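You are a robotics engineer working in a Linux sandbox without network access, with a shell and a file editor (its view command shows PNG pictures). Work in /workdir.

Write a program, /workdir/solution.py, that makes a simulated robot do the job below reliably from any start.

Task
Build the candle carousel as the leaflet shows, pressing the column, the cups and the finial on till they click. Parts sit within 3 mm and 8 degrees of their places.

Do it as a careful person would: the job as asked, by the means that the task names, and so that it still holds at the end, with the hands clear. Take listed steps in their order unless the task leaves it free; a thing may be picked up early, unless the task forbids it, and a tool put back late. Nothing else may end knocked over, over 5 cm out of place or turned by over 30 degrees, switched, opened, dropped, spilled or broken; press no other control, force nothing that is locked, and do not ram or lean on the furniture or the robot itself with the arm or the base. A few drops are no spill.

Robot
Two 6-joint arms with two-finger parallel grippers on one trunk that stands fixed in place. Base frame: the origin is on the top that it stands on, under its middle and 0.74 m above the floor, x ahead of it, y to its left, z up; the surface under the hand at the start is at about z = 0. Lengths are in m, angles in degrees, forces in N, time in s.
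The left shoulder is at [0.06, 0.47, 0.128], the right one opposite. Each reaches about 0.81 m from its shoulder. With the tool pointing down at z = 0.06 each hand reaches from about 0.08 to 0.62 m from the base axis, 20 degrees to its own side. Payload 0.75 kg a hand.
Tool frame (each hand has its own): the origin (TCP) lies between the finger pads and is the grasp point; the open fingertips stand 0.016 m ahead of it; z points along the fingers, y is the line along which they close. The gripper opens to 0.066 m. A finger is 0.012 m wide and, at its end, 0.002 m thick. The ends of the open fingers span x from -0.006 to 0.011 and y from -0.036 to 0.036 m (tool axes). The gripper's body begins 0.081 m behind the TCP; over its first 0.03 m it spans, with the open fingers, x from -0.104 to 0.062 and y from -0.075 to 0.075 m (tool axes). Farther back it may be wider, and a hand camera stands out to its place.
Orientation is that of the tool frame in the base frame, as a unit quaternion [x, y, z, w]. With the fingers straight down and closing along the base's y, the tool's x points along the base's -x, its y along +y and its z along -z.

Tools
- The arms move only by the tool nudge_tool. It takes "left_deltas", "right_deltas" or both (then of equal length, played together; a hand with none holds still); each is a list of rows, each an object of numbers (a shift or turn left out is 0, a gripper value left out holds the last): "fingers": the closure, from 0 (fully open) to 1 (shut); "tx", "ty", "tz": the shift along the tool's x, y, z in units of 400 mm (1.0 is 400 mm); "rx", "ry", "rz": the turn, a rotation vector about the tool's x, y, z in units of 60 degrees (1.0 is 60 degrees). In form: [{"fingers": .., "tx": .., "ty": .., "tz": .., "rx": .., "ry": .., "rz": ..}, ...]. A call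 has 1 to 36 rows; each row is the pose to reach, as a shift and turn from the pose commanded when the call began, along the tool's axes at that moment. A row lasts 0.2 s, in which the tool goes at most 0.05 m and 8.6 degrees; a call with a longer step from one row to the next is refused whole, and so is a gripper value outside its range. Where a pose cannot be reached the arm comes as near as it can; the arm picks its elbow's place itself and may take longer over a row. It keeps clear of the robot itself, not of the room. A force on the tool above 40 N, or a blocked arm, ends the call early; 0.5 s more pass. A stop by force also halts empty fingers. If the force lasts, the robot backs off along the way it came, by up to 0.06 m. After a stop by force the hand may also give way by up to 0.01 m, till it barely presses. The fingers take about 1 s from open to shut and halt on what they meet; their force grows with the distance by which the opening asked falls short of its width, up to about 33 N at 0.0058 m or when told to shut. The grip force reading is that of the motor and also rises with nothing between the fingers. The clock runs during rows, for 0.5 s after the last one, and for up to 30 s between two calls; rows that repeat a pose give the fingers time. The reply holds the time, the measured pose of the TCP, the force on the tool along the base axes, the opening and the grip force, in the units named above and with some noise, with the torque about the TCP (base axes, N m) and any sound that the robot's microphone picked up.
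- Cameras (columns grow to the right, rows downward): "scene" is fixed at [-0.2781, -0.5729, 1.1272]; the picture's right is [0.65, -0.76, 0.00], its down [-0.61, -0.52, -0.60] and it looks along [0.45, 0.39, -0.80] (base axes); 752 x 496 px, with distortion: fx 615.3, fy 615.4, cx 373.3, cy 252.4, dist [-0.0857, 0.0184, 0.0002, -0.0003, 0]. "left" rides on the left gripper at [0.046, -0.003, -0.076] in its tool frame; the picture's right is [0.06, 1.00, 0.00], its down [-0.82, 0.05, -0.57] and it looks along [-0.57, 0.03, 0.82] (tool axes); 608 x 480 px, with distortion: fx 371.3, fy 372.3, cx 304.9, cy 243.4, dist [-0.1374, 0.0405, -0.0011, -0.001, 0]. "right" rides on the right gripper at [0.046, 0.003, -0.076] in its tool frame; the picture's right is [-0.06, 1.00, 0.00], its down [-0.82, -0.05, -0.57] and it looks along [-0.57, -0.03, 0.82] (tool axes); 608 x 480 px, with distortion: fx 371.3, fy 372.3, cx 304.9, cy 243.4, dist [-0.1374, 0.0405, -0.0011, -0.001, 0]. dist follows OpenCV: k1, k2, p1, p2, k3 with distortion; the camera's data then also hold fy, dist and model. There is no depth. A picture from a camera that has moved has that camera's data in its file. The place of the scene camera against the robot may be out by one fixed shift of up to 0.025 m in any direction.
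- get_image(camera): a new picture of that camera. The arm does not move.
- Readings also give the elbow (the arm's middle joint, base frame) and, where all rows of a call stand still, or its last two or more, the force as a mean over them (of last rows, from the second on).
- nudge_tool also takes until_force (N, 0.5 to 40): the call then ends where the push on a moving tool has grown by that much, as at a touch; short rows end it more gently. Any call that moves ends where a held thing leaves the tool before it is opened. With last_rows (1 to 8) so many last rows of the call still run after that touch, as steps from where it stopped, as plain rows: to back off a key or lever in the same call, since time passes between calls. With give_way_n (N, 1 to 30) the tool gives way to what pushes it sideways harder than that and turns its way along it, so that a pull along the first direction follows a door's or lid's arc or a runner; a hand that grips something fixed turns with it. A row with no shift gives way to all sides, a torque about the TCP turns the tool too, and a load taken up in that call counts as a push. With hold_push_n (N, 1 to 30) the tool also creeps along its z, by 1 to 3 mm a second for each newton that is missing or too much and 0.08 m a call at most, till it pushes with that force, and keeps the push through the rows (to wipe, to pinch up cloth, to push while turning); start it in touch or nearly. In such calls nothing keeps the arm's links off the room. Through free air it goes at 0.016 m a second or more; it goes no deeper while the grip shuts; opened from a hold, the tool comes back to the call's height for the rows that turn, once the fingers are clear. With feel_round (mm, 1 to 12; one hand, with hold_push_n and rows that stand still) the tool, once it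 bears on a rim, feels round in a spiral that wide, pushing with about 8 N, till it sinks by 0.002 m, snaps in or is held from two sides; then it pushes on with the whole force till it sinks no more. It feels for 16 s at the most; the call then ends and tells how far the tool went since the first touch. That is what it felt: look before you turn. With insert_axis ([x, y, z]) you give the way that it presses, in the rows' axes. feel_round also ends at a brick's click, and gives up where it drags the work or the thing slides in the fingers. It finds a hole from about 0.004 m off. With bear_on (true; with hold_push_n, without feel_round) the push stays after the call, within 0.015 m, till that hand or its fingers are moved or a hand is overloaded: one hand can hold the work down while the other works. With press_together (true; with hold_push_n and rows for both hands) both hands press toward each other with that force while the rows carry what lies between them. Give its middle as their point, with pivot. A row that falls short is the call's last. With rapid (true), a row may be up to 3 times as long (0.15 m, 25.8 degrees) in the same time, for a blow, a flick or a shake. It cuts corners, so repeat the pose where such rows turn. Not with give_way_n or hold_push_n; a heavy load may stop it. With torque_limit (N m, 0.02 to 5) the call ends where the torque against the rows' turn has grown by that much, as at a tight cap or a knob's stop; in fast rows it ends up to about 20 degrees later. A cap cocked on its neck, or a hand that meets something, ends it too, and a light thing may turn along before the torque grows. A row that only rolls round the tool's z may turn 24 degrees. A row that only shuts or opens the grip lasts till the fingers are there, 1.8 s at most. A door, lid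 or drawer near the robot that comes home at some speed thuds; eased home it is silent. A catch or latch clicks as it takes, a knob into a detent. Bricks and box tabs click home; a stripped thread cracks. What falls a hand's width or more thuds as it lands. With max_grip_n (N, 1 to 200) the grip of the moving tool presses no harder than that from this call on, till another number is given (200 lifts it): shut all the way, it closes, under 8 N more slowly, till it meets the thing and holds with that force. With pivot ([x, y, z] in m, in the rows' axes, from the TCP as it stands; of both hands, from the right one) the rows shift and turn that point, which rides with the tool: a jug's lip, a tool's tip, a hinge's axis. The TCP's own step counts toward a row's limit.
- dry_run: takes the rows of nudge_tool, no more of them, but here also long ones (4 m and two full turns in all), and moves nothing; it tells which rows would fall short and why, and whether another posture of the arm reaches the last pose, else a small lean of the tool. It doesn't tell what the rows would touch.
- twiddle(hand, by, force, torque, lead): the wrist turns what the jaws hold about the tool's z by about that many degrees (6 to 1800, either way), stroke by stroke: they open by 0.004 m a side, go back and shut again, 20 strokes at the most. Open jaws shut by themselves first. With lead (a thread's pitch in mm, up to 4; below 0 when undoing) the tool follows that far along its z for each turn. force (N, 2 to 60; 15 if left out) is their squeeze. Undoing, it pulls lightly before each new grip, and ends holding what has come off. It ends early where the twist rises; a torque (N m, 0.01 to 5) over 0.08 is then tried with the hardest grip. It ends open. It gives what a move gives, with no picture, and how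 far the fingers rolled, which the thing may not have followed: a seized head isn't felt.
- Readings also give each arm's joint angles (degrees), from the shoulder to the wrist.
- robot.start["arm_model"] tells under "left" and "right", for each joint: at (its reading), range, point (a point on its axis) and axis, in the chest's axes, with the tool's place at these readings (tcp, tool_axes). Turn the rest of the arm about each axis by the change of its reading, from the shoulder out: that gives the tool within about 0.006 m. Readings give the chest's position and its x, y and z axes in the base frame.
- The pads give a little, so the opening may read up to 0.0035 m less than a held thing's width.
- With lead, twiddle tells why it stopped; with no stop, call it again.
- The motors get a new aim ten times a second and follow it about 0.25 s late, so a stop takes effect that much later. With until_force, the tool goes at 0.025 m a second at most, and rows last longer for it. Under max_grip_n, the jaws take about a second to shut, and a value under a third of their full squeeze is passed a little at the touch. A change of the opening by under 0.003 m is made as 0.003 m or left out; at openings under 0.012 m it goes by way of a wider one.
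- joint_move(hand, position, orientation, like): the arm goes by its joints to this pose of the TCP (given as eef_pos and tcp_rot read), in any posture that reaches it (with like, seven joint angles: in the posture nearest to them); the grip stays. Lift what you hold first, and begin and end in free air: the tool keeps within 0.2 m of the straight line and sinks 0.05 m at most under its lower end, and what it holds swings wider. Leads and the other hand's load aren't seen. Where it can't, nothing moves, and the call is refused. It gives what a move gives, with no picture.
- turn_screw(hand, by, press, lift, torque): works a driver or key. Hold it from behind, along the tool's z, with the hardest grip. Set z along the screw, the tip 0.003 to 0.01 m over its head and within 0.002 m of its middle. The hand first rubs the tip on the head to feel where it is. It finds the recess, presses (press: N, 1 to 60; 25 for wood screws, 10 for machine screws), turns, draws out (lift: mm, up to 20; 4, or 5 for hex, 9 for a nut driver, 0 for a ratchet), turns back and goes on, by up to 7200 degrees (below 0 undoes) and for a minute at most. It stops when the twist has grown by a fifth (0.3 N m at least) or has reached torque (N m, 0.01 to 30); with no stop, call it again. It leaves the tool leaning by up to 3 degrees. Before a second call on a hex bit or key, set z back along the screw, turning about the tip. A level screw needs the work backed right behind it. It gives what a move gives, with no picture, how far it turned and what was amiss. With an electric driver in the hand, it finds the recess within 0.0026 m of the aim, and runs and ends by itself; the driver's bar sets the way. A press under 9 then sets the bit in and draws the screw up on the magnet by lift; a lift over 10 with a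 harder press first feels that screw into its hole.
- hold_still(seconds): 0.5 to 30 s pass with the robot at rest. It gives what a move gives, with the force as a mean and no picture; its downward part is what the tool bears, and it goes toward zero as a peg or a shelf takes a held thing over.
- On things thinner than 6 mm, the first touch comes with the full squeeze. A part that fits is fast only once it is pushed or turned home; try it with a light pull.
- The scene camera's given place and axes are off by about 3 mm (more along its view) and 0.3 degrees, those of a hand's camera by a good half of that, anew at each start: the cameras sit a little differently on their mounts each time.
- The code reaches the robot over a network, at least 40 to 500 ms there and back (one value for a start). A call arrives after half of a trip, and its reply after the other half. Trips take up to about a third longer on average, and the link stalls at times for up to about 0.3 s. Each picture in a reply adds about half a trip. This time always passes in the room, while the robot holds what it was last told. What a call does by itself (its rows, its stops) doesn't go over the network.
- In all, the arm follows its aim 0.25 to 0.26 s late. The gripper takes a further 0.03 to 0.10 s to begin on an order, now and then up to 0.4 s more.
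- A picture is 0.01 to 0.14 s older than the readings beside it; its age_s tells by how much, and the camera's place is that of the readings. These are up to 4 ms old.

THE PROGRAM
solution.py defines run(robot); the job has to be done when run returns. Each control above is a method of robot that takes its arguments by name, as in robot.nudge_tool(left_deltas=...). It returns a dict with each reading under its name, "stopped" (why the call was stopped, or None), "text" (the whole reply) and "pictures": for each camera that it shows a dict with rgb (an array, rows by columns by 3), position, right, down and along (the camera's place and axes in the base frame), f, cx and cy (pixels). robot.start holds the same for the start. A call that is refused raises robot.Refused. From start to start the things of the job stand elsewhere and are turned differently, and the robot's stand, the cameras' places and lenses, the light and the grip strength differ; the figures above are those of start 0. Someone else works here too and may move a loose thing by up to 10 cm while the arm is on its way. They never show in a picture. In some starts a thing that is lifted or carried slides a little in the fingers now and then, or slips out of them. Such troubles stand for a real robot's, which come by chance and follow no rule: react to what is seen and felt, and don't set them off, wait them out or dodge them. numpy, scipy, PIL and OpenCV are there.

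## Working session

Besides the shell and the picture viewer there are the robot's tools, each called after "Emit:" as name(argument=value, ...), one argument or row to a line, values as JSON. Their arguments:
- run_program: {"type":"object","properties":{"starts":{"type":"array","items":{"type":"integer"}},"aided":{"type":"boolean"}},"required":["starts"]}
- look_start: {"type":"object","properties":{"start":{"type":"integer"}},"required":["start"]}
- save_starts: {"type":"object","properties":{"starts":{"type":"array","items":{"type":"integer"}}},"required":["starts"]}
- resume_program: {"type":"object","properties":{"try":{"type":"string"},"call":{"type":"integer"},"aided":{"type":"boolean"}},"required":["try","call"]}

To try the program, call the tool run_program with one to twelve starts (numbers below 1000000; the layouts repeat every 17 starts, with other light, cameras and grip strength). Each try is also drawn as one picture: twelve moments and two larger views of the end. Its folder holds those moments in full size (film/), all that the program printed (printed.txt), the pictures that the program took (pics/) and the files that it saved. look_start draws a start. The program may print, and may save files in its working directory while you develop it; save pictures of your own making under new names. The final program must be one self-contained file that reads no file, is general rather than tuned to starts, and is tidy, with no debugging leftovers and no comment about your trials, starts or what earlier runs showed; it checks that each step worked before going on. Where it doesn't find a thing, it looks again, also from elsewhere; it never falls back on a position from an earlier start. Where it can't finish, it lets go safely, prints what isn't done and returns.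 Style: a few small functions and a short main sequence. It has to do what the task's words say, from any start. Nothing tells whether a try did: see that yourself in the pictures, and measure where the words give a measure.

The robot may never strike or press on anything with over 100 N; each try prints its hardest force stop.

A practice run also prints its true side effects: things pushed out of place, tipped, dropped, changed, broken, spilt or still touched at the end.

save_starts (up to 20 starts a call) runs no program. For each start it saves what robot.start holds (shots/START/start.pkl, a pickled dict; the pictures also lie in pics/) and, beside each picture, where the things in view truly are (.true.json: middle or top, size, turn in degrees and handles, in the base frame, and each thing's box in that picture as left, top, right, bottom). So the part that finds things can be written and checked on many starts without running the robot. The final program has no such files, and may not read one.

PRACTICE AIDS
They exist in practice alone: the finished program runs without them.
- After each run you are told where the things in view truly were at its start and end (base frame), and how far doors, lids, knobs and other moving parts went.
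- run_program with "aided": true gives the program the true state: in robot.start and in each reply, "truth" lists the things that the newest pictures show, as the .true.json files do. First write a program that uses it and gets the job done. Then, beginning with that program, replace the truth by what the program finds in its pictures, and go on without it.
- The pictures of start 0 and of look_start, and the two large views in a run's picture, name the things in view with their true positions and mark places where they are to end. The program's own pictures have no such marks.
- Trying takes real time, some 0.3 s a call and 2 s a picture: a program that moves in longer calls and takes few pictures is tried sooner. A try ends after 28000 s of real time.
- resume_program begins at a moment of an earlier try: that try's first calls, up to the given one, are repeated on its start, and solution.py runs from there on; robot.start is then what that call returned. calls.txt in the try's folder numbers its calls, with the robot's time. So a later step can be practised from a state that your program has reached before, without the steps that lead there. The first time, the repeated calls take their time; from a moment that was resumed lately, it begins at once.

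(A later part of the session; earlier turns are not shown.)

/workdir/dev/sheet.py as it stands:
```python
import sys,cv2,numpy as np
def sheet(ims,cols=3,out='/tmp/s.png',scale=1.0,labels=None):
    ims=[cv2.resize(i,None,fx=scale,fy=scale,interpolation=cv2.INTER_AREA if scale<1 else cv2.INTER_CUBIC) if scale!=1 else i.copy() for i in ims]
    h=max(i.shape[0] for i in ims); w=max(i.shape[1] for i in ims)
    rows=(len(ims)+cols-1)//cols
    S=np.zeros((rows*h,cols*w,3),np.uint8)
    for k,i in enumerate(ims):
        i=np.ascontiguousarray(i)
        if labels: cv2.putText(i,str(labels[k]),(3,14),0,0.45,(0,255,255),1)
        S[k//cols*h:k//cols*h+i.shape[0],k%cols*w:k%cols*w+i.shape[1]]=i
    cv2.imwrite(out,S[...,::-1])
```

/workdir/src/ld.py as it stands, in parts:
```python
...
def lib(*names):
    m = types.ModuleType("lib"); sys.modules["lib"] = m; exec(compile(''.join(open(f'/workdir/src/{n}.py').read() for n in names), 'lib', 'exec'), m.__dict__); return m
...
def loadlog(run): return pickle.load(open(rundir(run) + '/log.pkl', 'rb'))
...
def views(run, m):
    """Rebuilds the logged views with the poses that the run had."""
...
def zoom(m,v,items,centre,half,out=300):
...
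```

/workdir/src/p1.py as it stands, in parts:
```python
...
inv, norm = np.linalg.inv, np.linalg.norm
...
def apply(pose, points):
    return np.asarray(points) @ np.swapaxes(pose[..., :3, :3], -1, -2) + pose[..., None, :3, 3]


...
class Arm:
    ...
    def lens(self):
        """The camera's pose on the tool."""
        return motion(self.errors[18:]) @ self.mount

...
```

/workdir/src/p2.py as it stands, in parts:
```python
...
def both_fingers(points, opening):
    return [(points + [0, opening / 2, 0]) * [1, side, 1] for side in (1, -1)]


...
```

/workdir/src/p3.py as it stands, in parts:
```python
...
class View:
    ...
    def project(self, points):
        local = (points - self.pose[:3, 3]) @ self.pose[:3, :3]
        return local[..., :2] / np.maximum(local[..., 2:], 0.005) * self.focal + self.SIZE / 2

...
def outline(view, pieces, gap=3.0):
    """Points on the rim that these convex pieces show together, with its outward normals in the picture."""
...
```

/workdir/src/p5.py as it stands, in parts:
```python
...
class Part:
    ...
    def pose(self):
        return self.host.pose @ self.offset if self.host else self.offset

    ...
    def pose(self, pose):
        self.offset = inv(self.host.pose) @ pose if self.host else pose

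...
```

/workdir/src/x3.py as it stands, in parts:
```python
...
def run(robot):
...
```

```bash
cd /workdir/src; cat p6.py dbg.py x3.py mk.py ld.py dr.py t14.py t8.py
```

```text
# ------------------------------------------------------- taking and fitting

NEAR_REACHES = (16, 10, 6, 4, 3, 2, 2)          # how far edges are sought in close views, pixels, round by round
HOST_SPREAD = {STAR: (3, 3, 1, 0.1, 0.1, 2), CUP: (0.7, 0.7, 0.3, 0.5, 0.5, 0),
               COLUMN: (0.5, 0.5, 0.5, 1, 1, 0), HUB: (1.5, 1.5, 1.5, 2, 2, 10)}
HUB_TIPPING = 2.5


def open_wide(arm, relief):
    """Opens the fingers as far as there is room, for a better view."""
    for opening in (0.066, 0.054, 0.044):
        if relief.admits(arm, arm.joints(), opening, 3 * TIGHT)[0]:
            return arm.set_opening(opening)


def refit(shop, part, views):
    """Updates a loose part's pose from close by; it counts as missing if the last picture lacks it."""
    screens = shop.pieces([part])
    pose, _, _ = fit_pose(views, part.kind, part.pose, FAMILIAR, NEAR_REACHES, screens)
    _, share, shown = fit_pose(views[-1:], part.kind, pose, FAMILIAR, (3, 2), screens)
    say("refit", part.kind.name, f"{share:.2f} {shown:.2f}", (pose - part.pose)[:3, 3] / MM, show(pose), draw=(views[-1], part.kind, pose))
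    if share < 0.55:
        shop.loose.remove(part)
        raise Setback(f"a {part.kind.name} is not where it was")
    part.pose = pose


def nearest_grip(part, tool, grip):
    """The tool pose for a grip, turned about a round part's axis to lie nearest to the given one."""
    tools = part.pose @ turn("z", np.arange(0, 360, part.kind.period or 1)) @ grip
    return tools[norm(rotation_vector(inv(tool) @ tools), axis=1).argmin()]


def squared(kind, held):
    """The pose in the hand that a part takes when the pads close on it."""
    pad = np.array([PAD_X, 0, HANDLING[kind].pad])
    height = apply(inv(held), [pad])[0, 2]
    axis = held[:3, 2]
    swing = np.cross(axis, axis * [1, 0, 1] / norm(axis[::2]))
    centre = apply(held, [[0, 0, height]])[0]
    held = shift(*centre * [1, 0, 1]) @ motion(np.r_[0, 0, 0, np.degrees(swing)]) @ shift(*-centre) @ held
    return held @ turn("z", wrap(heading(held[1, :2]), 90)) if kind is VANE else held


def check_hold(arm, kind, held):
    """Measures how a part lies in the hand; gives that pose and the picture with the part masked."""
    if arm.read("opening") < HANDLING[kind].width - 6 * MM:
        raise Setback(f"the {kind.name} is not in the hand")
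    view, fits = arm.look(), []
    tool, frame = view.pose @ inv(arm.lens()), shift(PAD_X, 0, HANDLING[kind].pad)
    frame = tool @ frame @ turn("y", np.degrees(np.arctan2(held[0, 2], held[2, 2])))
    for slide, swing in itertools.product((0, -5 * MM, 5 * MM, -10 * MM), (0, 12, -12, 25, -25)):
        pose = frame @ shift(z=slide) @ turn("y", swing) @ inv(frame) @ tool @ held
        change, share, shown = fit_outlines([view], [(kind, pose)], frame, (1.5, 0.7, 1.5, 0.7, 3, 2 * bool(kind.period)), NEAR_REACHES)
        fits.append((share - 0.12 * bool(fits), change @ pose))
        if fits[-1][0] > 0.75:
            break
    share, pose = max(fits, key=lambda fit: fit[0])
    say("hold", kind.name, f"{share:.2f} {shown:.2f} {len(fits)} open {arm.read('opening')}", (inv(tool) @ pose - held)[:3, 3] / MM, rotation_vector(inv(tool) @ pose @ inv(held)), draw=(view, kind, pose))
    for piece in placed(pose, kind.pieces):
        view.hide(piece)
    return inv(tool) @ pose, view


def take(shop, arm, part, grip):
    """Picks a loose part up; gives its pose in the hand."""
    kind, relief, tool = part.kind, shop.relief([part], floor_under(part)), part.pose @ grip
    opening = HANDLING[kind].width + SLACK
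    travel(arm, shop.relief(), arm.solve(tool @ shift(z=-STAND_OFF)))
    open_wide(arm, relief)
    views = [arm.look()]
    refit(shop, part, views)
    tool = nearest_grip(part, tool, grip)
    arm.set_opening(opening)
    arm.glide(tool @ shift(z=-0.022))
    views.append(arm.look())
    refit(shop, part, views)
    tool = nearest_grip(part, tool, grip)
    arm.settle(tool @ shift(z=-0.017), within=1.5 * MM)
    arm.glide(tool @ shift(z=-0.003), 0.25)
    n = STATE['n']
    arm.settle(tool, within=0.8 * MM)
    say("grasp err", (inv(tool) @ arm.tool())[:3, 3] / MM, STATE['n'] - n, arm.read("wrist_force"), arm.joints())
    held = squared(kind, inv(arm.tool()) @ part.pose)
    arm.set_opening(0)
    say("closed", arm.read("opening"), arm.read("finger_force"), (inv(tool) @ arm.tool())[:3, 3] / MM)
    shop.loose.remove(part)
    arm.glide(shift(z=LIFT) @ tool, 0.25)
    return held


def best_spin(shop, arm, seat, held):
    """The turn about the seat's axis, as far as the part allows one, that suits the arm best."""
    spins = turn("z", np.arange(0, 360, seat.kind.period or 5))
    costs = awkwardness(arm, shop.relief(floor=floor_under(seat)), seat.kind, seat.pose @ spins @ inv(held))
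    if np.isinf(costs.min()):
        raise Setback(f"the {seat.kind.name} cannot be set down as it is held")
    return spins[costs.argmin()]


def spy_on_host(shop, arm, seat, tool, view, load):
    """Moves to where the camera sees the seat and its host past the fingers and the held part."""
    dice = np.random.default_rng(0)
    steps = dice.uniform([-70, -90, -90, 0, -35, 0], [20, 90, 20, 0, 15, 0], (600, 6)) * dice.random((600, 1))
    tools = np.array([tool @ motion(step * [MM, MM, MM, 1, 1, 1]) for step in steps])
    rim = apply(seat.pose, np.r_[ring(0.016, 0, 12), ring(0.004, HANDLING[seat.kind].entry, 12)])
    host = apply(seat.host.pose, skin(seat.host.kind.pieces, 15 * MM))
    relief, joints, merit = shop.relief(), arm.solve(tools), -norm(steps, axis=1) / 400
    for index, camera in enumerate(tools @ arm.lens()):
        view.pose = camera
        merit[index] += 0.7 * view.shows(view.project(rim)).mean() + view.shows(view.project(host)).mean()
    merit[~relief.admits(arm, joints, arm.read("opening"), ROOMY, load)] = -np.inf
    say("spy", steps[merit.argmax()], merit.max())
    if np.isinf(merit.max()):
        raise Setback(f"the seat of the {seat.kind.name} cannot be looked at")
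    travel(arm, relief, joints[merit.argmax()], load)


def refit_host(shop, host, views):
    """Updates the pose of a built part together with all that rides on it."""
    group = [part for part in shop.built if part.rides_on(host)]
    frame, fits = host.pose, []
    for swing in (0, 12, -12, 24, -24, 36, -36, 48, -48) if host.kind is HUB else (0,):
        start = frame @ turn("z", swing) @ inv(frame)
        change, share, shown = fit_outlines(views, [(part.kind, start @ part.pose) for part in group], frame,
                                            HOST_SPREAD[host.kind], NEAR_REACHES[1:], shop.pieces(group), 3)
        fits.append((share - abs(swing) / 400, change @ start @ host.pose))
        if share > 0.7:
            break
    share, pose = max(fits, key=lambda fit: fit[0])
    say("host", host.kind.name, f"{share:.2f} {shown:.2f}", (pose - host.pose)[:3, 3] / MM, show(pose), np.array([f[0] * 100 for f in fits]), draw=(views[-1], host.kind, pose))
    if share < 0.45 and shown > 0.05:
        raise Setback(f"the {host.kind.name} is not where it was")
    host.pose = pose


def sink(arm, how, tip, goal):
    """Lowers a point of the tool to the goal, steering while it is free and pressing where it is held up.

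    Tells whether it went home, and where it first touched."""
    def gap():
        return apply(arm.tool(), [tip])[0] - goal

    plunge, height, clicks = arm.plunger(tip), gap()[2], arm.clicks
    depth, aside, force, touch = 2.5 * MM, -gap()[:2], 0, None
    plunge(depth, aside)
    unloaded = min(arm.read("wrist_force")[2], 3)
    for _ in range(40):
        before, load = gap(), arm.read("wrist_force")[2] - unloaded
        say(f"  down {depth / MM:.1f} {force}", before / MM, arm.read("wrist_force"))
        if touch is None and (load > 2.5 or before[2] < how.entry - 2 * MM):
            touch = before
        if arm.clicks > clicks or load > how.press or (load < 5 and before[2] < -9 * MM):
            break
        if touch is None:
            aside = aside - 0.7 * before[:2]
        depth = depth + 2.5 * MM if load < 2.5 else height - before[2] + 3 * MM
        plunge(depth, aside, force)
        force += how.press / 7 * (load > 2.5 and before[2] - gap()[2] < MM)
    home = arm.clicks > clicks if how.clicks else -9 * MM < gap()[2] < 2.5 * MM
    return home, (gap() if touch is None else touch)[:2]


def entry_pose(seat):
    """The pose in which a part is pushed into its seat; the hub tips toward a vane that bears on it."""
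    if seat.kind is not VANE:
        return seat.pose
    return shift(*seat.pose[:3, 3]) @ turn("z", heading(seat.pose[:, 0])) @ turn("y", HUB_TIPPING)


def insert(shop, arm, seat, spin, held):
    """Tries spot after spot round the seat, the likeliest first, till the held part goes in."""
    kind, how = seat.kind, HANDLING[seat.kind]
    foot = np.array([0, 0, kind.corners[:, 2].min()])
    spots = np.mgrid[-4:4.1:0.5, -4:4.1:0.5].reshape(2, -1).T * MM
    odds = np.exp(-norm(spots, axis=1) / (0.9 * MM))
    for _ in range(3 if how.clicks else 8):
        arm.glide(shift(z=how.entry + 11 * MM) @ entry_pose(seat) @ spin @ inv(held), 0.25)
        held, view = check_hold(arm, kind, held)
        if seat.host.kind is HUB:
            refit_host(shop, seat.host, [view])
        spot, pose, tip = spots[odds.argmax()], entry_pose(seat) @ spin, apply(held, [foot])[0]
        mouth = apply(seat.pose, [foot + [0, 0, how.entry]])[0] + [*spot, 0]
        n = STATE['n']
        arm.settle(shift(*mouth + [0, 0, 8 * MM] - apply(pose, [foot])[0]) @ pose @ inv(held), tip, MM)
        say("hover", spot / MM, (apply(arm.tool(), [tip])[0] - mouth) / MM, STATE['n'] - n, arm.joints())
        home, touch = sink(arm, how, tip, mouth - [0, 0, how.entry])
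        say("touch", home, touch / MM)
        arm.relax()
        if home:
            return
        odds *= 1 - 0.9 * np.exp(-(norm(spots - spot - touch, axis=1) / (1.3 * MM)) ** 2)
    raise Setback(f"the {kind.name} does not go into its seat")


def let_go(arm, kind):
    arm.set_opening(HANDLING[kind].width + SLACK)
    arm.glide(arm.tool() @ shift(z=-STAND_OFF), 0.3)


def fit(shop, arm, seat, held):
    """Carries the held part to a seat, puts it in and lets go."""
    kind = seat.kind
    held, view = check_hold(arm, kind, held)
    spin, load = best_spin(shop, arm, seat, held), apply(held, skin(kind.pieces, 6 * MM))
    if seat.host:
        spy_on_host(shop, arm, seat, shift(z=LIFT) @ seat.pose @ spin @ inv(held), view, load)
        held, view = check_hold(arm, kind, held)
        if seat.host.kind in (CUP, COLUMN):
            refit_host(shop, shop.star, [view])
        refit_host(shop, seat.host, [view])
    travel(arm, shop.relief(floor=floor_under(seat)), arm.solve(shift(z=LIFT) @ seat.pose @ spin @ inv(held)), load)
    if seat.host:
        insert(shop, arm, seat, spin, held)
    else:
        arm.glide(shift(z=5 * MM) @ seat.pose @ spin @ inv(held), 0.25)
        arm.plunger(np.zeros(3))(5 * MM)
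    let_go(arm, kind)
    open_wide(arm, shop.relief())
    view = arm.look()
    pose, share, shown = fit_pose([view], kind, seat.pose @ spin, FAMILIAR, NEAR_REACHES, shop.pieces())
    say("placed", kind.name, f"{share:.2f} {shown:.2f}", (inv(seat.pose) @ pose)[:3, 3] / MM, rotation_vector(inv(seat.pose @ spin) @ pose), draw=(view, kind, pose))
    return pose


def fill(shop, seats):
    """Does one step of the leaflet."""
    while seats:
        part, seat, number, grip = next_move(shop, seats)
        arm = shop.arms[number]
        say("MOVE", part.kind.name, arm.side, "from", show(part.pose), "to", show(seat.pose), seat in seats, "lean", round(np.degrees(np.arctan2(-grip[2, 0], -grip[2, 2]))))
        shop.use(arm)
        pose = fit(shop, arm, seat, take(shop, arm, part, grip))
        if seat in seats:
            seats.remove(seat)
            shop.built.append(seat)
        else:
            shop.loose.append(Part(part.kind, levelled(part.kind, pose)))
        checkpoint(shop)


def leaflet_steps(star):
    column = Part(COLUMN, shift(z=0.022), star)
    cups = [Part(CUP, shift(*top[:2], 0.022), star) for top in PIN_TOPS[1:]]
    hub = Part(HUB, shift(z=0.152), column)
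    return [[column], cups, [Part(CANDLE, shift(z=0.0135), cup) for cup in cups], [hub],
            [Part(VANE, hole, hub) for hole in HUB_HOLES], [Part(FINIAL, shift(z=0.034), hub)]]


# ---------------------------------------------------------------- dev only
import pickle, time, os, traceback, sys
np.set_printoptions(precision=1, suppress=True, linewidth=220)
LOG = []
STATE = dict(n=0, t=0.0)
def say(*a, draw=None):
    open('say.txt', 'a').write(f"[{STATE['n']} {STATE['t']:.0f}s] " + ' '.join(map(str, a)) + '\n')
    if draw: LOG.append((draw[0].n, 'draw', dict(kind=draw[1].name, pose=draw[2].copy(), text=' '.join(map(str, a[:3]))), None))
def show(T):
    return f"{(T[:3,3]*1000).round(1)} t{tilt(T):.1f}@{heading(T[:,2]):.0f} y{heading(T[:,0]):.1f}"
class Spy:
    def __init__(s, robot):
        s.r = robot; s.start = robot.start
        if 'left' not in robot.start.get('pictures', {}):
            fake = dict(position=[0, 0, 0], right=[1, 0, 0], down=[0, 1, 0], along=[0, 0, 1])
            s.start = {**robot.hold_still(seconds=0.5), 'pictures': dict(left=fake, right=fake)}
        s.Refused = robot.Refused; s.truth = robot.start.get('truth')
    def __getattr__(s, name):
        def f(**kw):
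            STATE['n'] += 1
            r = getattr(s.r, name)(**kw)
            if 'time' in r: STATE['t'] = r['time']
            if r.get('truth'): s.truth = r['truth']
            extra = [l for l in r['text'].split('\n') if l and not l.startswith(('time', 'left_', 'right_', 'chest', 'left joints', 'right joints'))]
            if name != 'get_image' and (extra or r['stopped']): say('NOTE', name, r['stopped'] or '', extra)
            LOG.append((STATE['n'], name, kw, {k: v for k, v in r.items() if k not in ('pictures', 'text', 'arm_model')}))
            return r
        return f
_look = Arm.look
def look(self):
    v = _look(self); v.n = STATE['n']
    LOG.append((STATE['n'], 'view', dict(side=self.side, pose=v.pose.copy(), given=v.given, errors=self.errors.copy(), mount=self.mount, tool=self.tool(), opening=self.read('opening'), tag=STATE.get('tag')), None))
    return v
Arm.look = look
_send = Arm.send
def send(self, *a, **k):
    _send(self, *a, **k)
    LOG.append((STATE['n'], 'sent', dict(side=self.side, aim=self.aim.copy(), q=self.joints(), ideal=self.ideal_aim(self.joints()), by=sys._getframe(1).f_code.co_name), None))
Arm.send = send
def save(): pickle.dump(LOG, open('log.pkl', 'wb'))
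def checkpoint(shop):
    d = dict(arms=[{k: v for k, v in a.__dict__.items() if k not in ('robot', 'reply')} for a in shop.arms], kit=shop.kit, racks=shop.racks,
             loose=[(p.kind.name, p.pose) for p in shop.loose], star=shop.star.pose, busy=shop.busy and shop.busy.side,
             built=[(i, p.offset) for i, p in enumerate(STATE.get('seats', [])) if p in shop.built], n=STATE['n'], t=STATE['t'])
    LOG.append((STATE['n'], 'checkpoint', pickle.loads(pickle.dumps(d)), None)); say('checkpoint')
KINDS = {k.name: k for k in (STAR, COLUMN, CUP, CANDLE, HUB, VANE, FINIAL)}
def restore(shop, d):
    for a, s in zip(shop.arms, d['arms']): a.__dict__.update(s); a.rising = a.rising.astype(bool)
    shop.kit, shop.racks = d['kit'], d['racks']; shop.star = Part(STAR, d['star']); shop.built = [shop.star]
    shop.loose = [Part(KINDS[k], p) for k, p in d['loose']]; shop.busy = {a.side: a for a in shop.arms}.get(d['busy'])
    STATE['n'] = d['n'] + 1; steps = leaflet_steps(shop.star); STATE['seats'] = sum(steps, [])
    for i, off in d['built']: STATE['seats'][i].offset = off; shop.built.append(STATE['seats'][i])
    if STATE['seats'][11].offset[2, 3] == 0.155: STATE['seats'][11].offset[2, 3] = 0.152
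    return [[p for p in st if p not in shop.built] for st in steps]
RESUME = None
def run(robot):
    robot = Spy(robot); shop = Workshop(robot)
    try:
        if RESUME: steps = restore(shop, pickle.loads(RESUME))
        else:
            shop.prepare(); steps = leaflet_steps(shop.star); STATE['seats'] = sum(steps, [])
            say(show(shop.star.pose), {k.name: shop.missing(k) for k in STOCK}); checkpoint(shop)
        for seats in steps: fill(shop, seats)
    except Exception:
        say(traceback.format_exc()[-900:])
    finally:
        save()
import sys,pickle
from ld import *
s=''.join(open(f'/workdir/src/{n}.py').read() for n in ['p1','p2','p3','p4','p5','p6','dbg',sys.argv[1]])
if len(sys.argv)>2:
    d=[e[2] for e in loadlog(sys.argv[2]) if e[1]=='checkpoint' and e[0]==int(sys.argv[3])][0]
    s=s.replace('RESUME = None','RESUME = '+repr(pickle.dumps(d)))
open('/workdir/solution.py','w').write(s); compile(s,'s','exec')
import pickle, json, glob, sys, cv2, numpy as np, types
sys.path.insert(0,'/workdir/dev')
from sheet import sheet
np.set_printoptions(precision=2, suppress=True, linewidth=220)
def lib(*names):
    m = types.ModuleType("lib"); sys.modules["lib"] = m; exec(compile(''.join(open(f'/workdir/src/{n}.py').read() for n in names), 'lib', 'exec'), m.__dict__); return m
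def rundir(run): return sorted(glob.glob(f'/workdir/runs/{run}*'))[0]
def loadlog(run): return pickle.load(open(rundir(run) + '/log.pkl', 'rb'))
def picture(run, n, side):
    b = f'{rundir(run)}/pics/{n:03d}_{side}'
    p = json.load(open(b + '.json')); p['rgb'] = cv2.imread(b + '.png')[..., ::-1].copy(); return p
def views(run, m):
    """Rebuilds the logged views with the poses that the run had."""
    L = loadlog(run); files = sorted((f for f in glob.glob(rundir(run) + '/pics/*.png') if not f.split('/')[-1].startswith('000')), key=lambda f: int(f.split('/')[-1].split('_')[0]))
    recs = [e for e in L if e[1] == 'view']; files = files[len(files) - len(recs):]
    class Lazy:
        def __len__(s): return len(recs)
        def n(s, n): return s[[e[0] for e in recs].index(n)]
        def info(s): return [(e[0], e[2].get('tag')) for e in recs]
        def __getitem__(s, k):
            n, _, d, _ = recs[k]; f = files[k]
            p = json.load(open(f[:-4] + '.json')); p['rgb'] = cv2.imread(f)[..., ::-1].copy()
            a = m.Arm.__new__(m.Arm); a.side = d['side']; a.sign = -1 if a.side == 'left' else 1
            a.shoulder = m.shift(0.06, -0.47 * a.sign, 0.128); a.mount = d['mount']; a.errors = d['errors']; a.reply = {a.side + '_opening': d['opening']}
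            v = m.View(p, a); v.arm = a; v.n = n; v.d = d; v.picture = p; return v
    return Lazy()
def truths(run):
    seen={}
    for e in loadlog(run):
        if e[1]=='get_image':
            for t in e[3].get('truth') or []: seen[(t['name'],tuple(t['centre']))]=t
    return list(seen.values())
RUNS=['008_start103']+['009_start%d'%s for s in (206,224,242,260,278,296,314,332)]
def overlay(m,v,kind,pose,im=None,col=(0,80,255)):
    im=v.rgb.copy() if im is None else im
    for P in (kind.pieces,kind.bright,kind.dark):
        for u in v.project(m.outline(v,m.placed(pose,P),4)[0]): cv2.circle(im,(int(u[0]*8),int(u[1]*8)),6,col,-1,cv2.LINE_AA,3)
    return im
def zoom(m,v,items,centre,half,out=300):
    uv=v.project(np.array(centre)); r=half/np.linalg.norm(np.array(centre)-v.pose[:3,3])*v.focal; s=out/2/r
    A=np.array([[s,0,out/2-s*uv[0]],[0,s,out/2-s*uv[1]]]); im=cv2.warpAffine(v.rgb,A,(out,out),flags=cv2.INTER_CUBIC)
    for kind,pose in items:
        for P in (kind.pieces,kind.bright,kind.dark):
            U=v.project(m.outline(v,m.placed(pose,P),max(1.5,6/s))[0])
            for u,ok in zip(U@A[:,:2].T+A[:,2],v.shows(U)):
                if abs(u).max()<5000: cv2.circle(im,(int(u[0]*8),int(u[1]*8)),7,(0,80,255) if ok else (120,120,160),-1,cv2.LINE_AA,3)
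    return im
def toframe(m,r):
    import re
    s=[t for t in truths(r) if t['name']=='star base'][0]['centre']; s=np.array([s[0]-.01,s[1],.012])
    l=open(rundir(r)+'/say.txt').readline(); p=np.array(re.search(r'\] \[(.*?)\]',l).group(1).split(),float)/1000; yaw=float(re.search(r'yaw (\S+)',l).group(1))
    return m.shift(*p)@m.turn('z',yaw)@m.shift(*-s)
"""dr.py run n1 n2 ... : zoomed overlays of the fits logged for these pictures (suffix f = full picture)"""
from ld import *
import os
m=lib('p1','p2','p3')
K={k.name:k for k in vars(m).values() if isinstance(k,m.Kind)}
ims=[];run=None
for a in sys.argv[1:]:
    if '_' in a: run=a; L=loadlog(run); V=views(run,m); continue
    full=a.endswith('f'); n=int(a.rstrip('f')); v=V.n(n)
    D=[e[2] for e in L if e[1]=='draw' and e[0]==n]
    if full or not D:
        im=v.rgb.copy()
        for d in D: overlay(m,v,K[d['kind']],d['pose'],im)
        out=[(cv2.resize(im,(410,320),interpolation=cv2.INTER_AREA),'')]
    else:
        out=[]
        for d in D:
            k=K[d['kind']]; c=m.apply(d['pose'],[k.middle])[0]; half=np.linalg.norm(k.corners-k.middle,axis=1).max()*1.25
            out.append((zoom(m,v,[(k,d['pose'])],c,half,320),d['text']))
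    for im,t in out:
        im=np.ascontiguousarray(im); cv2.putText(im,f"{run[-7:]} {n} {t}"[:46],(3,12),0,0.4,(0,255,255),1,cv2.LINE_AA); ims.append(im)
rows=[[]]
for im in ims:
    if sum(i.shape[1] for i in rows[-1])+im.shape[1]>1290: rows.append([])
    rows[-1].append(im)
W=max(sum(i.shape[1] for i in r) for r in rows)
out=np.vstack([np.pad(np.hstack(r),((0,0),(0,W-sum(i.shape[1] for i in r)),(0,0))) for r in rows])
if os.path.exists('/tmp/a.png'): os.remove('/tmp/a.png')
cv2.imwrite('/tmp/a.png',out[...,::-1])
from ld import *
import os
m=lib('p1','p2','p3'); K={k.name:k for k in vars(m).values() if isinstance(k,m.Kind)}
ims=[]
for a in sys.argv[1:]:
    if '_' in a: run=a; L=loadlog(run); V=views(run,m); continue
    n=int(a); v=V.n(n); D=[(K[e[2]['kind']],e[2]['pose']) for e in L if e[1]=='draw' and e[0]==n]
    c=m.apply(v.pose@np.linalg.inv(v.arm.lens()),[[0,0,0.02]])[0]
    im=zoom(m,v,D,c,0.03,420); cv2.putText(im,f"{run[:3]} {n}",(3,12),0,0.4,(0,255,255),1); ims.append(im)
if os.path.exists('/tmp/a.png'): os.remove('/tmp/a.png')
sheet(ims,3,'/tmp/a.png')
from ld import *
import time,os
os.chdir('/tmp')
m=lib('p1','p2','p3','p4','p5','dbg'); m.say=lambda *a,**k:None
F={**pickle.load(open('/tmp/found0.pkl','rb')),**pickle.load(open('/tmp/found1.pkl','rb'))}
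class R: start=pickle.load(open('/workdir/shots/0/start.pkl','rb'))
for r in [RUNS[int(a)] for a in sys.argv[1:]]:
    shop=m.Workshop(R); s=F[r,'star base'][0]; shop.star=m.Part(m.STAR,m.shift(*s[:2,3],.012)); shop.built=[shop.star]; shop.kit=s[:2,3]
    shop.loose=[m.Part(k,m.levelled(k,p)) for k in m.STOCK for p in F[r,k.name]]; shop.racks=m.racks_under(shop.loose); print(r,s[:2,3])
    for seats in m.leaflet_steps(shop.star):
        line=seats[0].kind.name; t=time.time()
        while seats:
            try: part,seat,a,g=m.next_move(shop,seats)
            except m.Setback as e: line+=' !'+str(e); shop.built+=seats; break
            c=m.best_move(part.kind,m.grip_costs(shop,part),m.grip_costs(shop,seat))[0]
            shop.loose.remove(part); line+=f" {'LR'[a]}{np.degrees(np.arctan2(-g[2,0],-g[2,2])):.0f}({c:.1f})"
            if seat in seats: seats.remove(seat); shop.built.append(seat)
            else: shop.loose.append(m.Part(part.kind,seat.pose)); line+='*'+str((seat.middle()[:2]*1000).round())
        print('  ',line,round(time.time()-t),'s')
```

View /workdir/start0/pics/000_scene.png

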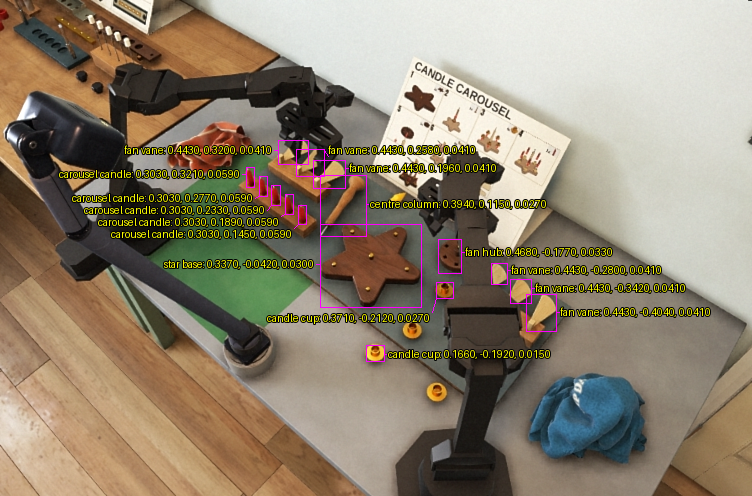

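```bash
cd /workdir/src; ls ../runs; grep -E "MOVE|hold|touch|placed|host|spy" ../runs/015_start0/say.txt | cut -c1-190 | head -70
```

```text
002_start0
003_start1
003_start2
004_start0
005_start1
006_start1
007_start1
008_start103
009_start206
009_start224
009_start242
009_start260
009_start278
009_start296
009_start314
009_start332
010_start0
010_start1
010_start2
010_start3
011_start2
012_start2
012_start3
013_start0
014_start0
015_start0
[598 0s] MOVE vane left from [402.9 323.4  39.3] t3.6@-33 y0.2 to [301.8 -24.2 204.2] t0.1@-32 y150.0 True lean -30
[613 924s] hold vane 0.94 0.14 1 open 0.0098 [-0.2  0.1 -0.2] [ 0.4 -0.1 -0.7]
[613 924s] spy [-35.5 -27.5 -32.9   0.    8.9   0. ] 1.5214637969998666
[617 934s] hold vane 0.91 0.14 1 open 0.0098 [-0.1  0.  -0.1] [ 0. -0. -0.]
[617 934s] host hub 0.87 0.85 [ 0.3  0.2 -0.4] [328.8 -39.5 186.2] t0.7@-113 y0.2 [86.9]
[620 937s] hold vane 0.94 0.14 1 open 0.0098 [-0.  0. -0.] [-0. -0. -0.]
[620 937s] host hub 0.85 0.73 [-0.1 -0.1  0.4] [328.7 -39.5 186.6] t0.7@-116 y0.3 [85.]
[641 960s] touch True [ 1.  -0.5]
[646 966s] placed vane 0.93 0.99 [ 0.1 -2.5 -1.7] [ 2.6  4.7 -3.7]
[646 966s] MOVE vane left from [403.2 261.3  39. ] t3.1@-31 y0.2 to [328.5  -8.7 204.4] t0.7@-116 y90.3 True lean -30
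[660 987s] hold vane 0.92 0.14 1 open 0.0098 [ 0.4  0.2 -0. ] [ 0.3 -0.5 -0.7]
[660 987s] spy [-35.5 -27.5 -32.9   0.    8.9   0. ] 1.5214637969998666
[663 993s] hold vane 0.89 0.14 1 open 0.0098 [-0.   0.1 -0.1] [ 0.   0.  -0.1]
[663 993s] host hub 0.76 0.59 [ 0.3 -1.  -1. ] [329.  -40.5 185.6] t3.7@140 y-3.6 [76.3]
[666 996s] hold vane 0.97 0.14 1 open 0.0098 [0. 0. 0.] [-0.   0.1  0.1]
[666 996s] host hub 0.87 0.45 [0.1 1.1 0.5] [329.2 -39.5 186.1] t3.0@143 y-3.8 [86.8]
[689 1020s] touch True [-0.2 -1.2]
[694 1027s] placed vane 0.93 0.99 [-0.1  2.1  0.2] [3.4 3.4 3.1]
[694 1027s] MOVE vane right from [ 406.6 -339.2   39.2] t2.9@-26 y-0.1 to [356.2 -25.2 204.3] t3.0@143 y26.2 True lean -30
[709 1049s] hold vane 0.84 0.55 1 open 0.0109 [0.7 0.2 1.4] [0.1 0.9 0.5]
[709 1049s] spy [-15.4  -2.  -28.    0.  -10.1   0. ] 1.5036078104606696
[711 1053s] hold vane 0.84 0.55 1 open 0.0109 [-0.1  0.5  0.2] [ 0.3 -0.6  0.2]
[711 1053s] host hub 0.76 0.29 [-0.5 -0.6 -0. ] [328.7 -40.1 186. ] t2.6@104 y-0.5 [76.2]
[714 1056s] hold vane 0.68 0.53 20 open 0.0109 [0.2 0.6 1.3] [-0.5  1.   0.8]
[714 1056s] host hub 0.77 0.36 [-0.1  0.1  0.4] [328.5 -40.  186.5] t2.6@80 y-0.5 [77.3]
[735 1079s] touch False [ 0.9 -0.1]
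[738 1081s] hold vane 0.66 0.60 20 open 0.0109 [-0.2  0.5  0.6] [ 0.   0.4 -0.1]
[738 1081s] host hub 0.71 0.41 [ 0.6 -0.   0.7] [329.2 -40.  187.2] t0.8@77 y-5.6 [71.3]
[782 1128s] touch False [ 0.3 -0.1]
[785 1131s] hold vane 0.83 0.62 1 open 0.0109 [-0.7  0.3  0.2] [ 0.2 -1.5 -1. ]
[785 1131s] host hub 0.81 0.41 [-0.9  0.3  0.1] [328.3 -39.7 187.2] t1.6@42 y-0.7 [81.]
[803 1150s] touch False [-0.8 -0. ]
[806 1153s] hold vane 0.80 0.62 1 open 0.0109 [-0.1  0.2  0.3] [-0.1  0.1 -0.1]
[806 1153s] host hub 0.82 0.42 [ 0.5  0.1 -0.1] [328.8 -39.6 187.1] t1.1@53 y-3.8 [81.8]
[827 1175s] touch False [-0.5 -0. ]
[830 1177s] hold vane 0.64 0.58 20 open 0.0109 [0.2 0.1 0.9] [-0.5  1.3  0.7]
[830 1177s] host hub 0.80 0.42 [ 0.  -0.3  0.3] [328.8 -39.9 187.4] t1.5@82 y-3.8 [80.4]
[858 1208s] touch False [-0.1 -0.7]
[861 1210s] hold vane 0.86 0.62 1 open 0.0109 [-0.5  0.3  0. ] [ 0.2 -0.9 -0.9]
[861 1210s] host hub 0.79 0.41 [-0.2 -0.   0.2] [328.6 -39.9 187.6] t1.6@47 y-1.3 [79.4]
[886 1237s] touch False [-0.1 -1.1]
[889 1240s] hold vane 0.68 0.58 20 open 0.0109 [-0.8  0.7  0.4] [0.2 1.3 0. ]
[889 1240s] host hub 0.78 0.39 [-0.2  0.2 -0.8] [328.4 -39.7 186.8] t2.7@56 y1.9 [77.7]
[912 1265s] touch False [-0.5  0.6]
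[915 1267s] hold vane 0.87 0.61 1 open 0.0109 [ 0.6 -0.2  0.1] [-0.2 -1.3 -0.1]
[915 1267s] host hub 0.86 0.43 [ 0.4 -0.   0.6] [328.8 -39.7 187.3] t1.4@80 y6.5 [85.9]
[935 1289s] touch False [0.1 0.7]
```

```bash
cd /workdir/src; cat > t15.py <<'E'
from ld import *
import os
m=lib('p1','p2','p3'); K={k.name:k for k in vars(m).values() if isinstance(k,m.Kind)}
ims=[]
for a in sys.argv[1:]:
    if '_' in a: run=a; L=loadlog(run); V=views(run,m); continue
    n=int(a.rstrip('r')); v=V.n(n); D=[(K[e[2]['kind']],e[2]['pose']) for e in L if e[1]=='draw' and e[0]==n]
    c=m.apply(v.pose@np.linalg.inv(v.arm.lens()),[[0,0,0.02]])[0]
    im=zoom(m,v,[] if a.endswith('r') else D[:1],c,0.045,620); cv2.putText(im,f"{run[:3]} {n}",(3,12),0,0.4,(0,255,255),1); ims.append(im)
if os.path.exists('/tmp/a.png'): os.remove('/tmp/a.png')
sheet(ims,2,'/tmp/a.png')
E
python t15.py 015_start0 709r 709 613r 613
```

```text
(no output)
```

View /tmp/a.png

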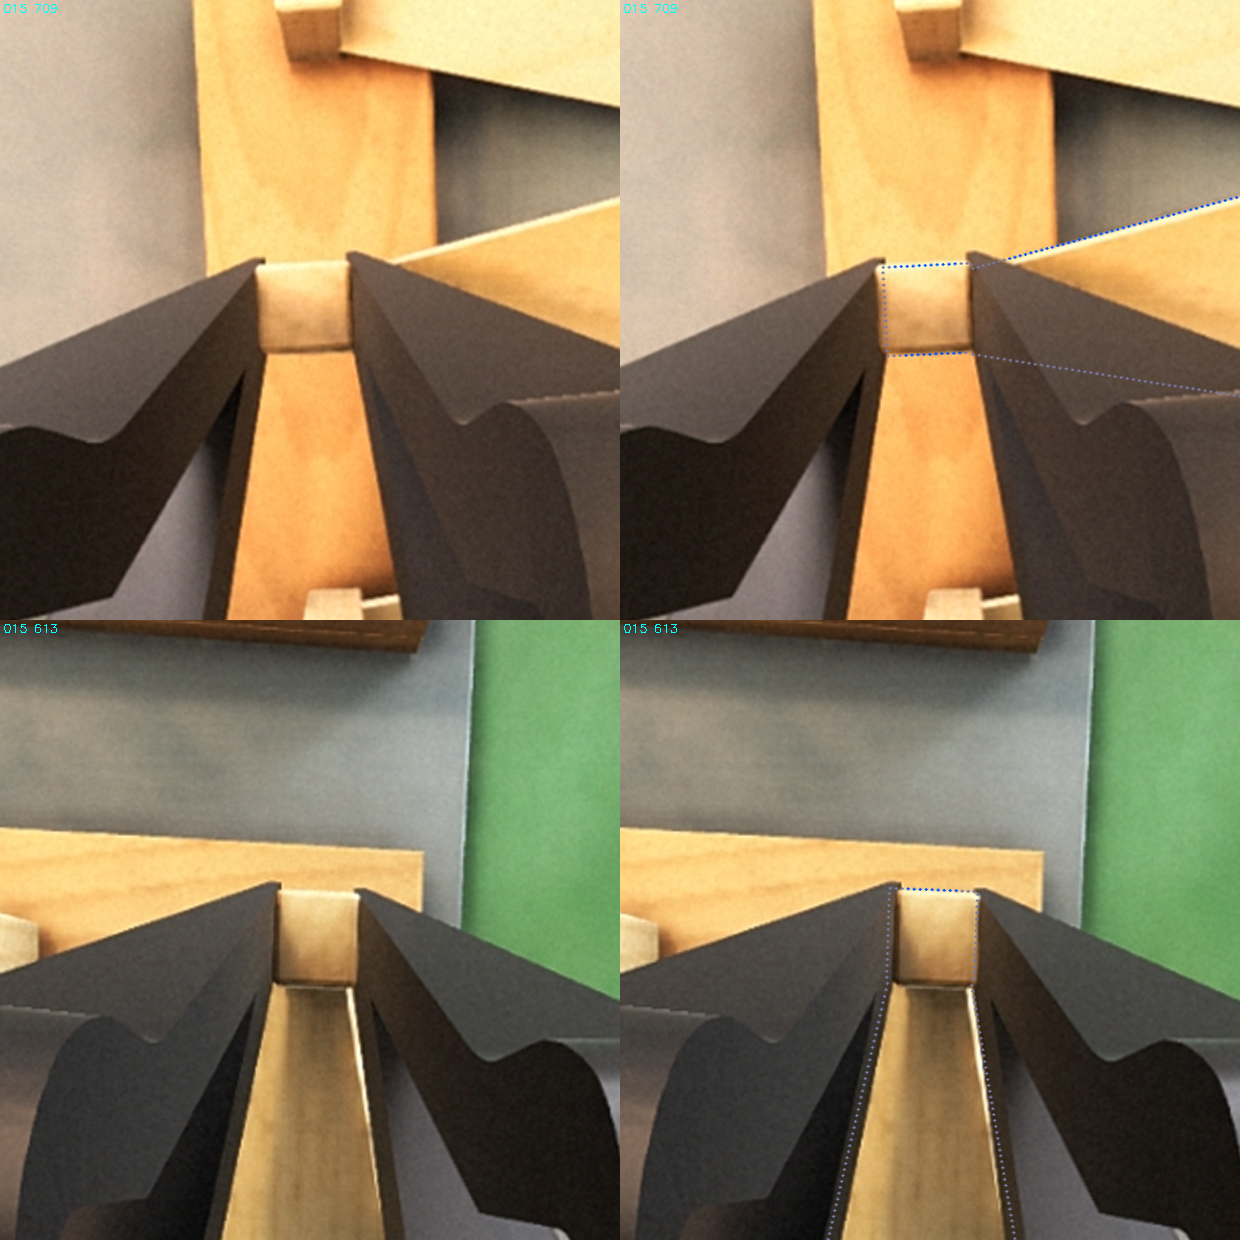

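```bash
cd /workdir/src; cat > t16.py <<'E'
from ld import *
import os
m=lib('p1','p2','p3'); inv=np.linalg.inv
ims=[]
for run in sys.argv[1:]:
    V=views(run,m); vs=[V[k] for k in range(28)]
    last={d[2]['side']:d[2] for d in loadlog(run) if d[1]=='view'}
    for side in ('left','right'):
        own=[v for v in vs if v.arm.side==side]
        a=own[0].arm; a.errors=last[side]['errors']
        v=own[0]; v.pose=a.lens(); v.rgb=np.percentile([o.rgb for o in own],80,axis=0).astype(np.uint8)
        for sg in (-1,1):
            c=np.array([0,sg*0.035,0.012]); uv=v.project(c); s=6
            A=np.array([[s,0,150-s*uv[0]],[0,s,120-s*uv[1]]]); im=cv2.warpAffine(v.rgb,A,(300,300),flags=cv2.INTER_CUBIC)
            f=m.both_fingers(m.FINGER,v.d['opening'])[sg<0]
            for u in v.project(m.outline(v,[f],2)[0])@A[:,:2].T+A[:,2]:
                if abs(u).max()<3000: cv2.circle(im,(int(u[0]*8),int(u[1]*8)),7,(0,80,255),-1,cv2.LINE_AA,3)
            ims.append(im)
        print(run,side,a.errors[18:21]*1000,a.errors[21:])
if os.path.exists('/tmp/a.png'): os.remove('/tmp/a.png')
sheet(ims,4,'/tmp/a.png')
E
python t16.py 010_start0 010_start2 010_start3
```

```text
010_start0 left [ 0.37  1.07 -2.19] [-0.01 -0.05  0.  ]
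010_start0 right [-0.03  1.26  0.99] [-0.07 -0.04  0.  ]
010_start2 left [-1.35 -0.99  1.27] [-0.05  0.12  0.01]
010_start2 right [-0.2  -0.34 -1.29] [-0.06  0.07  0.01]
010_start3 left [ 0.75 -0.12  0.4 ] [-0.28 -0.13  0.01]
010_start3 right [ 3.56  1.17 -4.25] [-0.13  0.01  0.  ]
```

View /tmp/a.png

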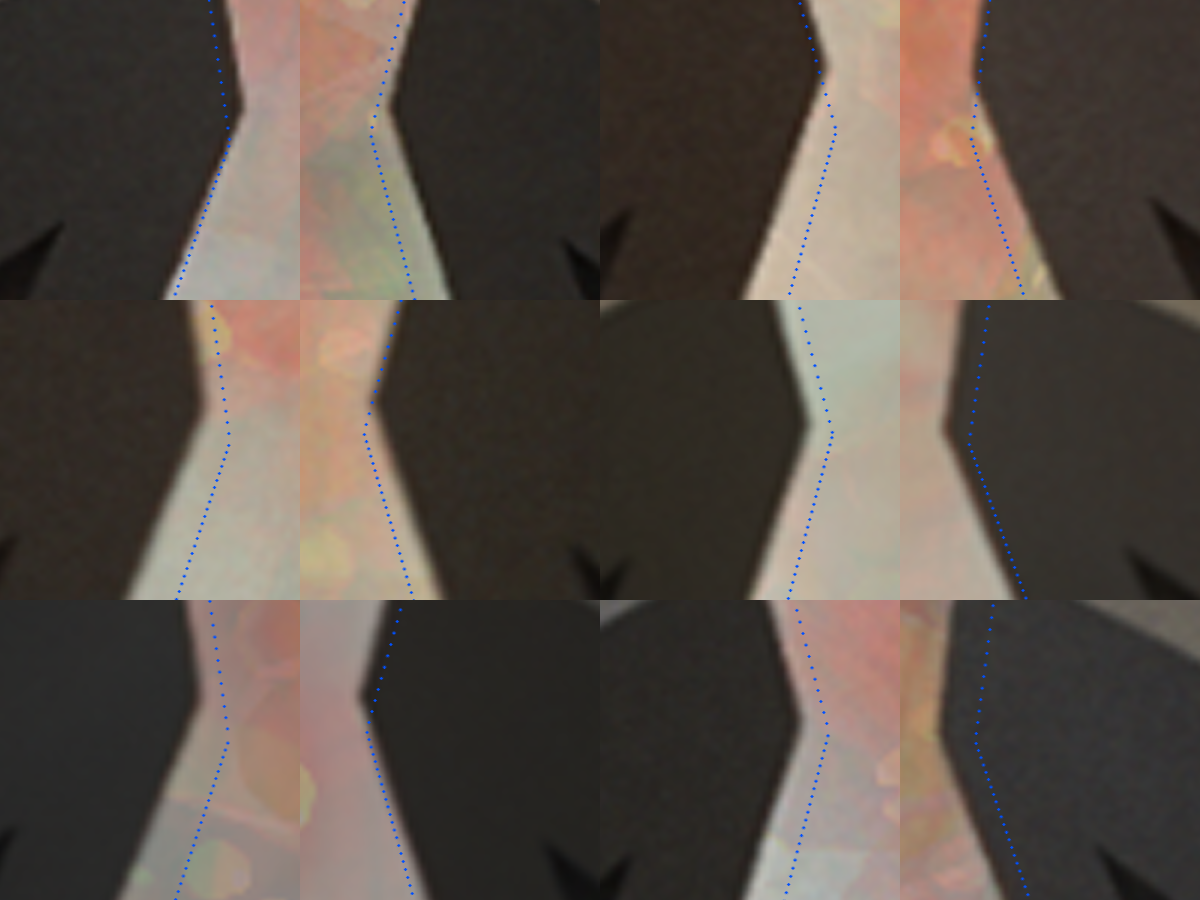

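```bash
cd /workdir/src; ls ../shots; cat > t17.py <<'E'
from ld import *
import os
m=lib('p1','p2','p3'); inv=np.linalg.inv
ims=[]
run='010_start2'
V=views(run,m); vs=[V[k] for k in range(28)]
own=[v for v in vs if v.arm.side=='left']
v=own[0]; v.pose=v.arm.mount; v.rgb=np.percentile([o.rgb for o in own],80,axis=0).astype(np.uint8)
v.rgb=(255*(v.rgb/255.)**0.6).astype(np.uint8)
for sg in (-1,1):
    c=np.array([0,sg*0.038,0.008]); uv=v.project(c); s=4
    A=np.array([[s,0,300-s*uv[0]],[0,s,260-s*uv[1]]]); im=cv2.warpAffine(v.rgb,A,(600,700),flags=cv2.INTER_CUBIC)
    f=m.both_fingers(m.FINGER,v.d['opening'])[sg<0]
    for u in v.project(m.outline(v,[f],2)[0])@A[:,:2].T+A[:,2]:
        if abs(u).max()<3000: cv2.circle(im,(int(u[0]*8),int(u[1]*8)),7,(0,80,255),-1,cv2.LINE_AA,3)
    ims.append(im)
if os.path.exists('/tmp/a.png'): os.remove('/tmp/a.png')
sheet(ims,2,'/tmp/a.png')
E
python t17.py
```

```text
0
1
10
11
12
13
14
15
16
2
3
4
5
6
7
8
9
```

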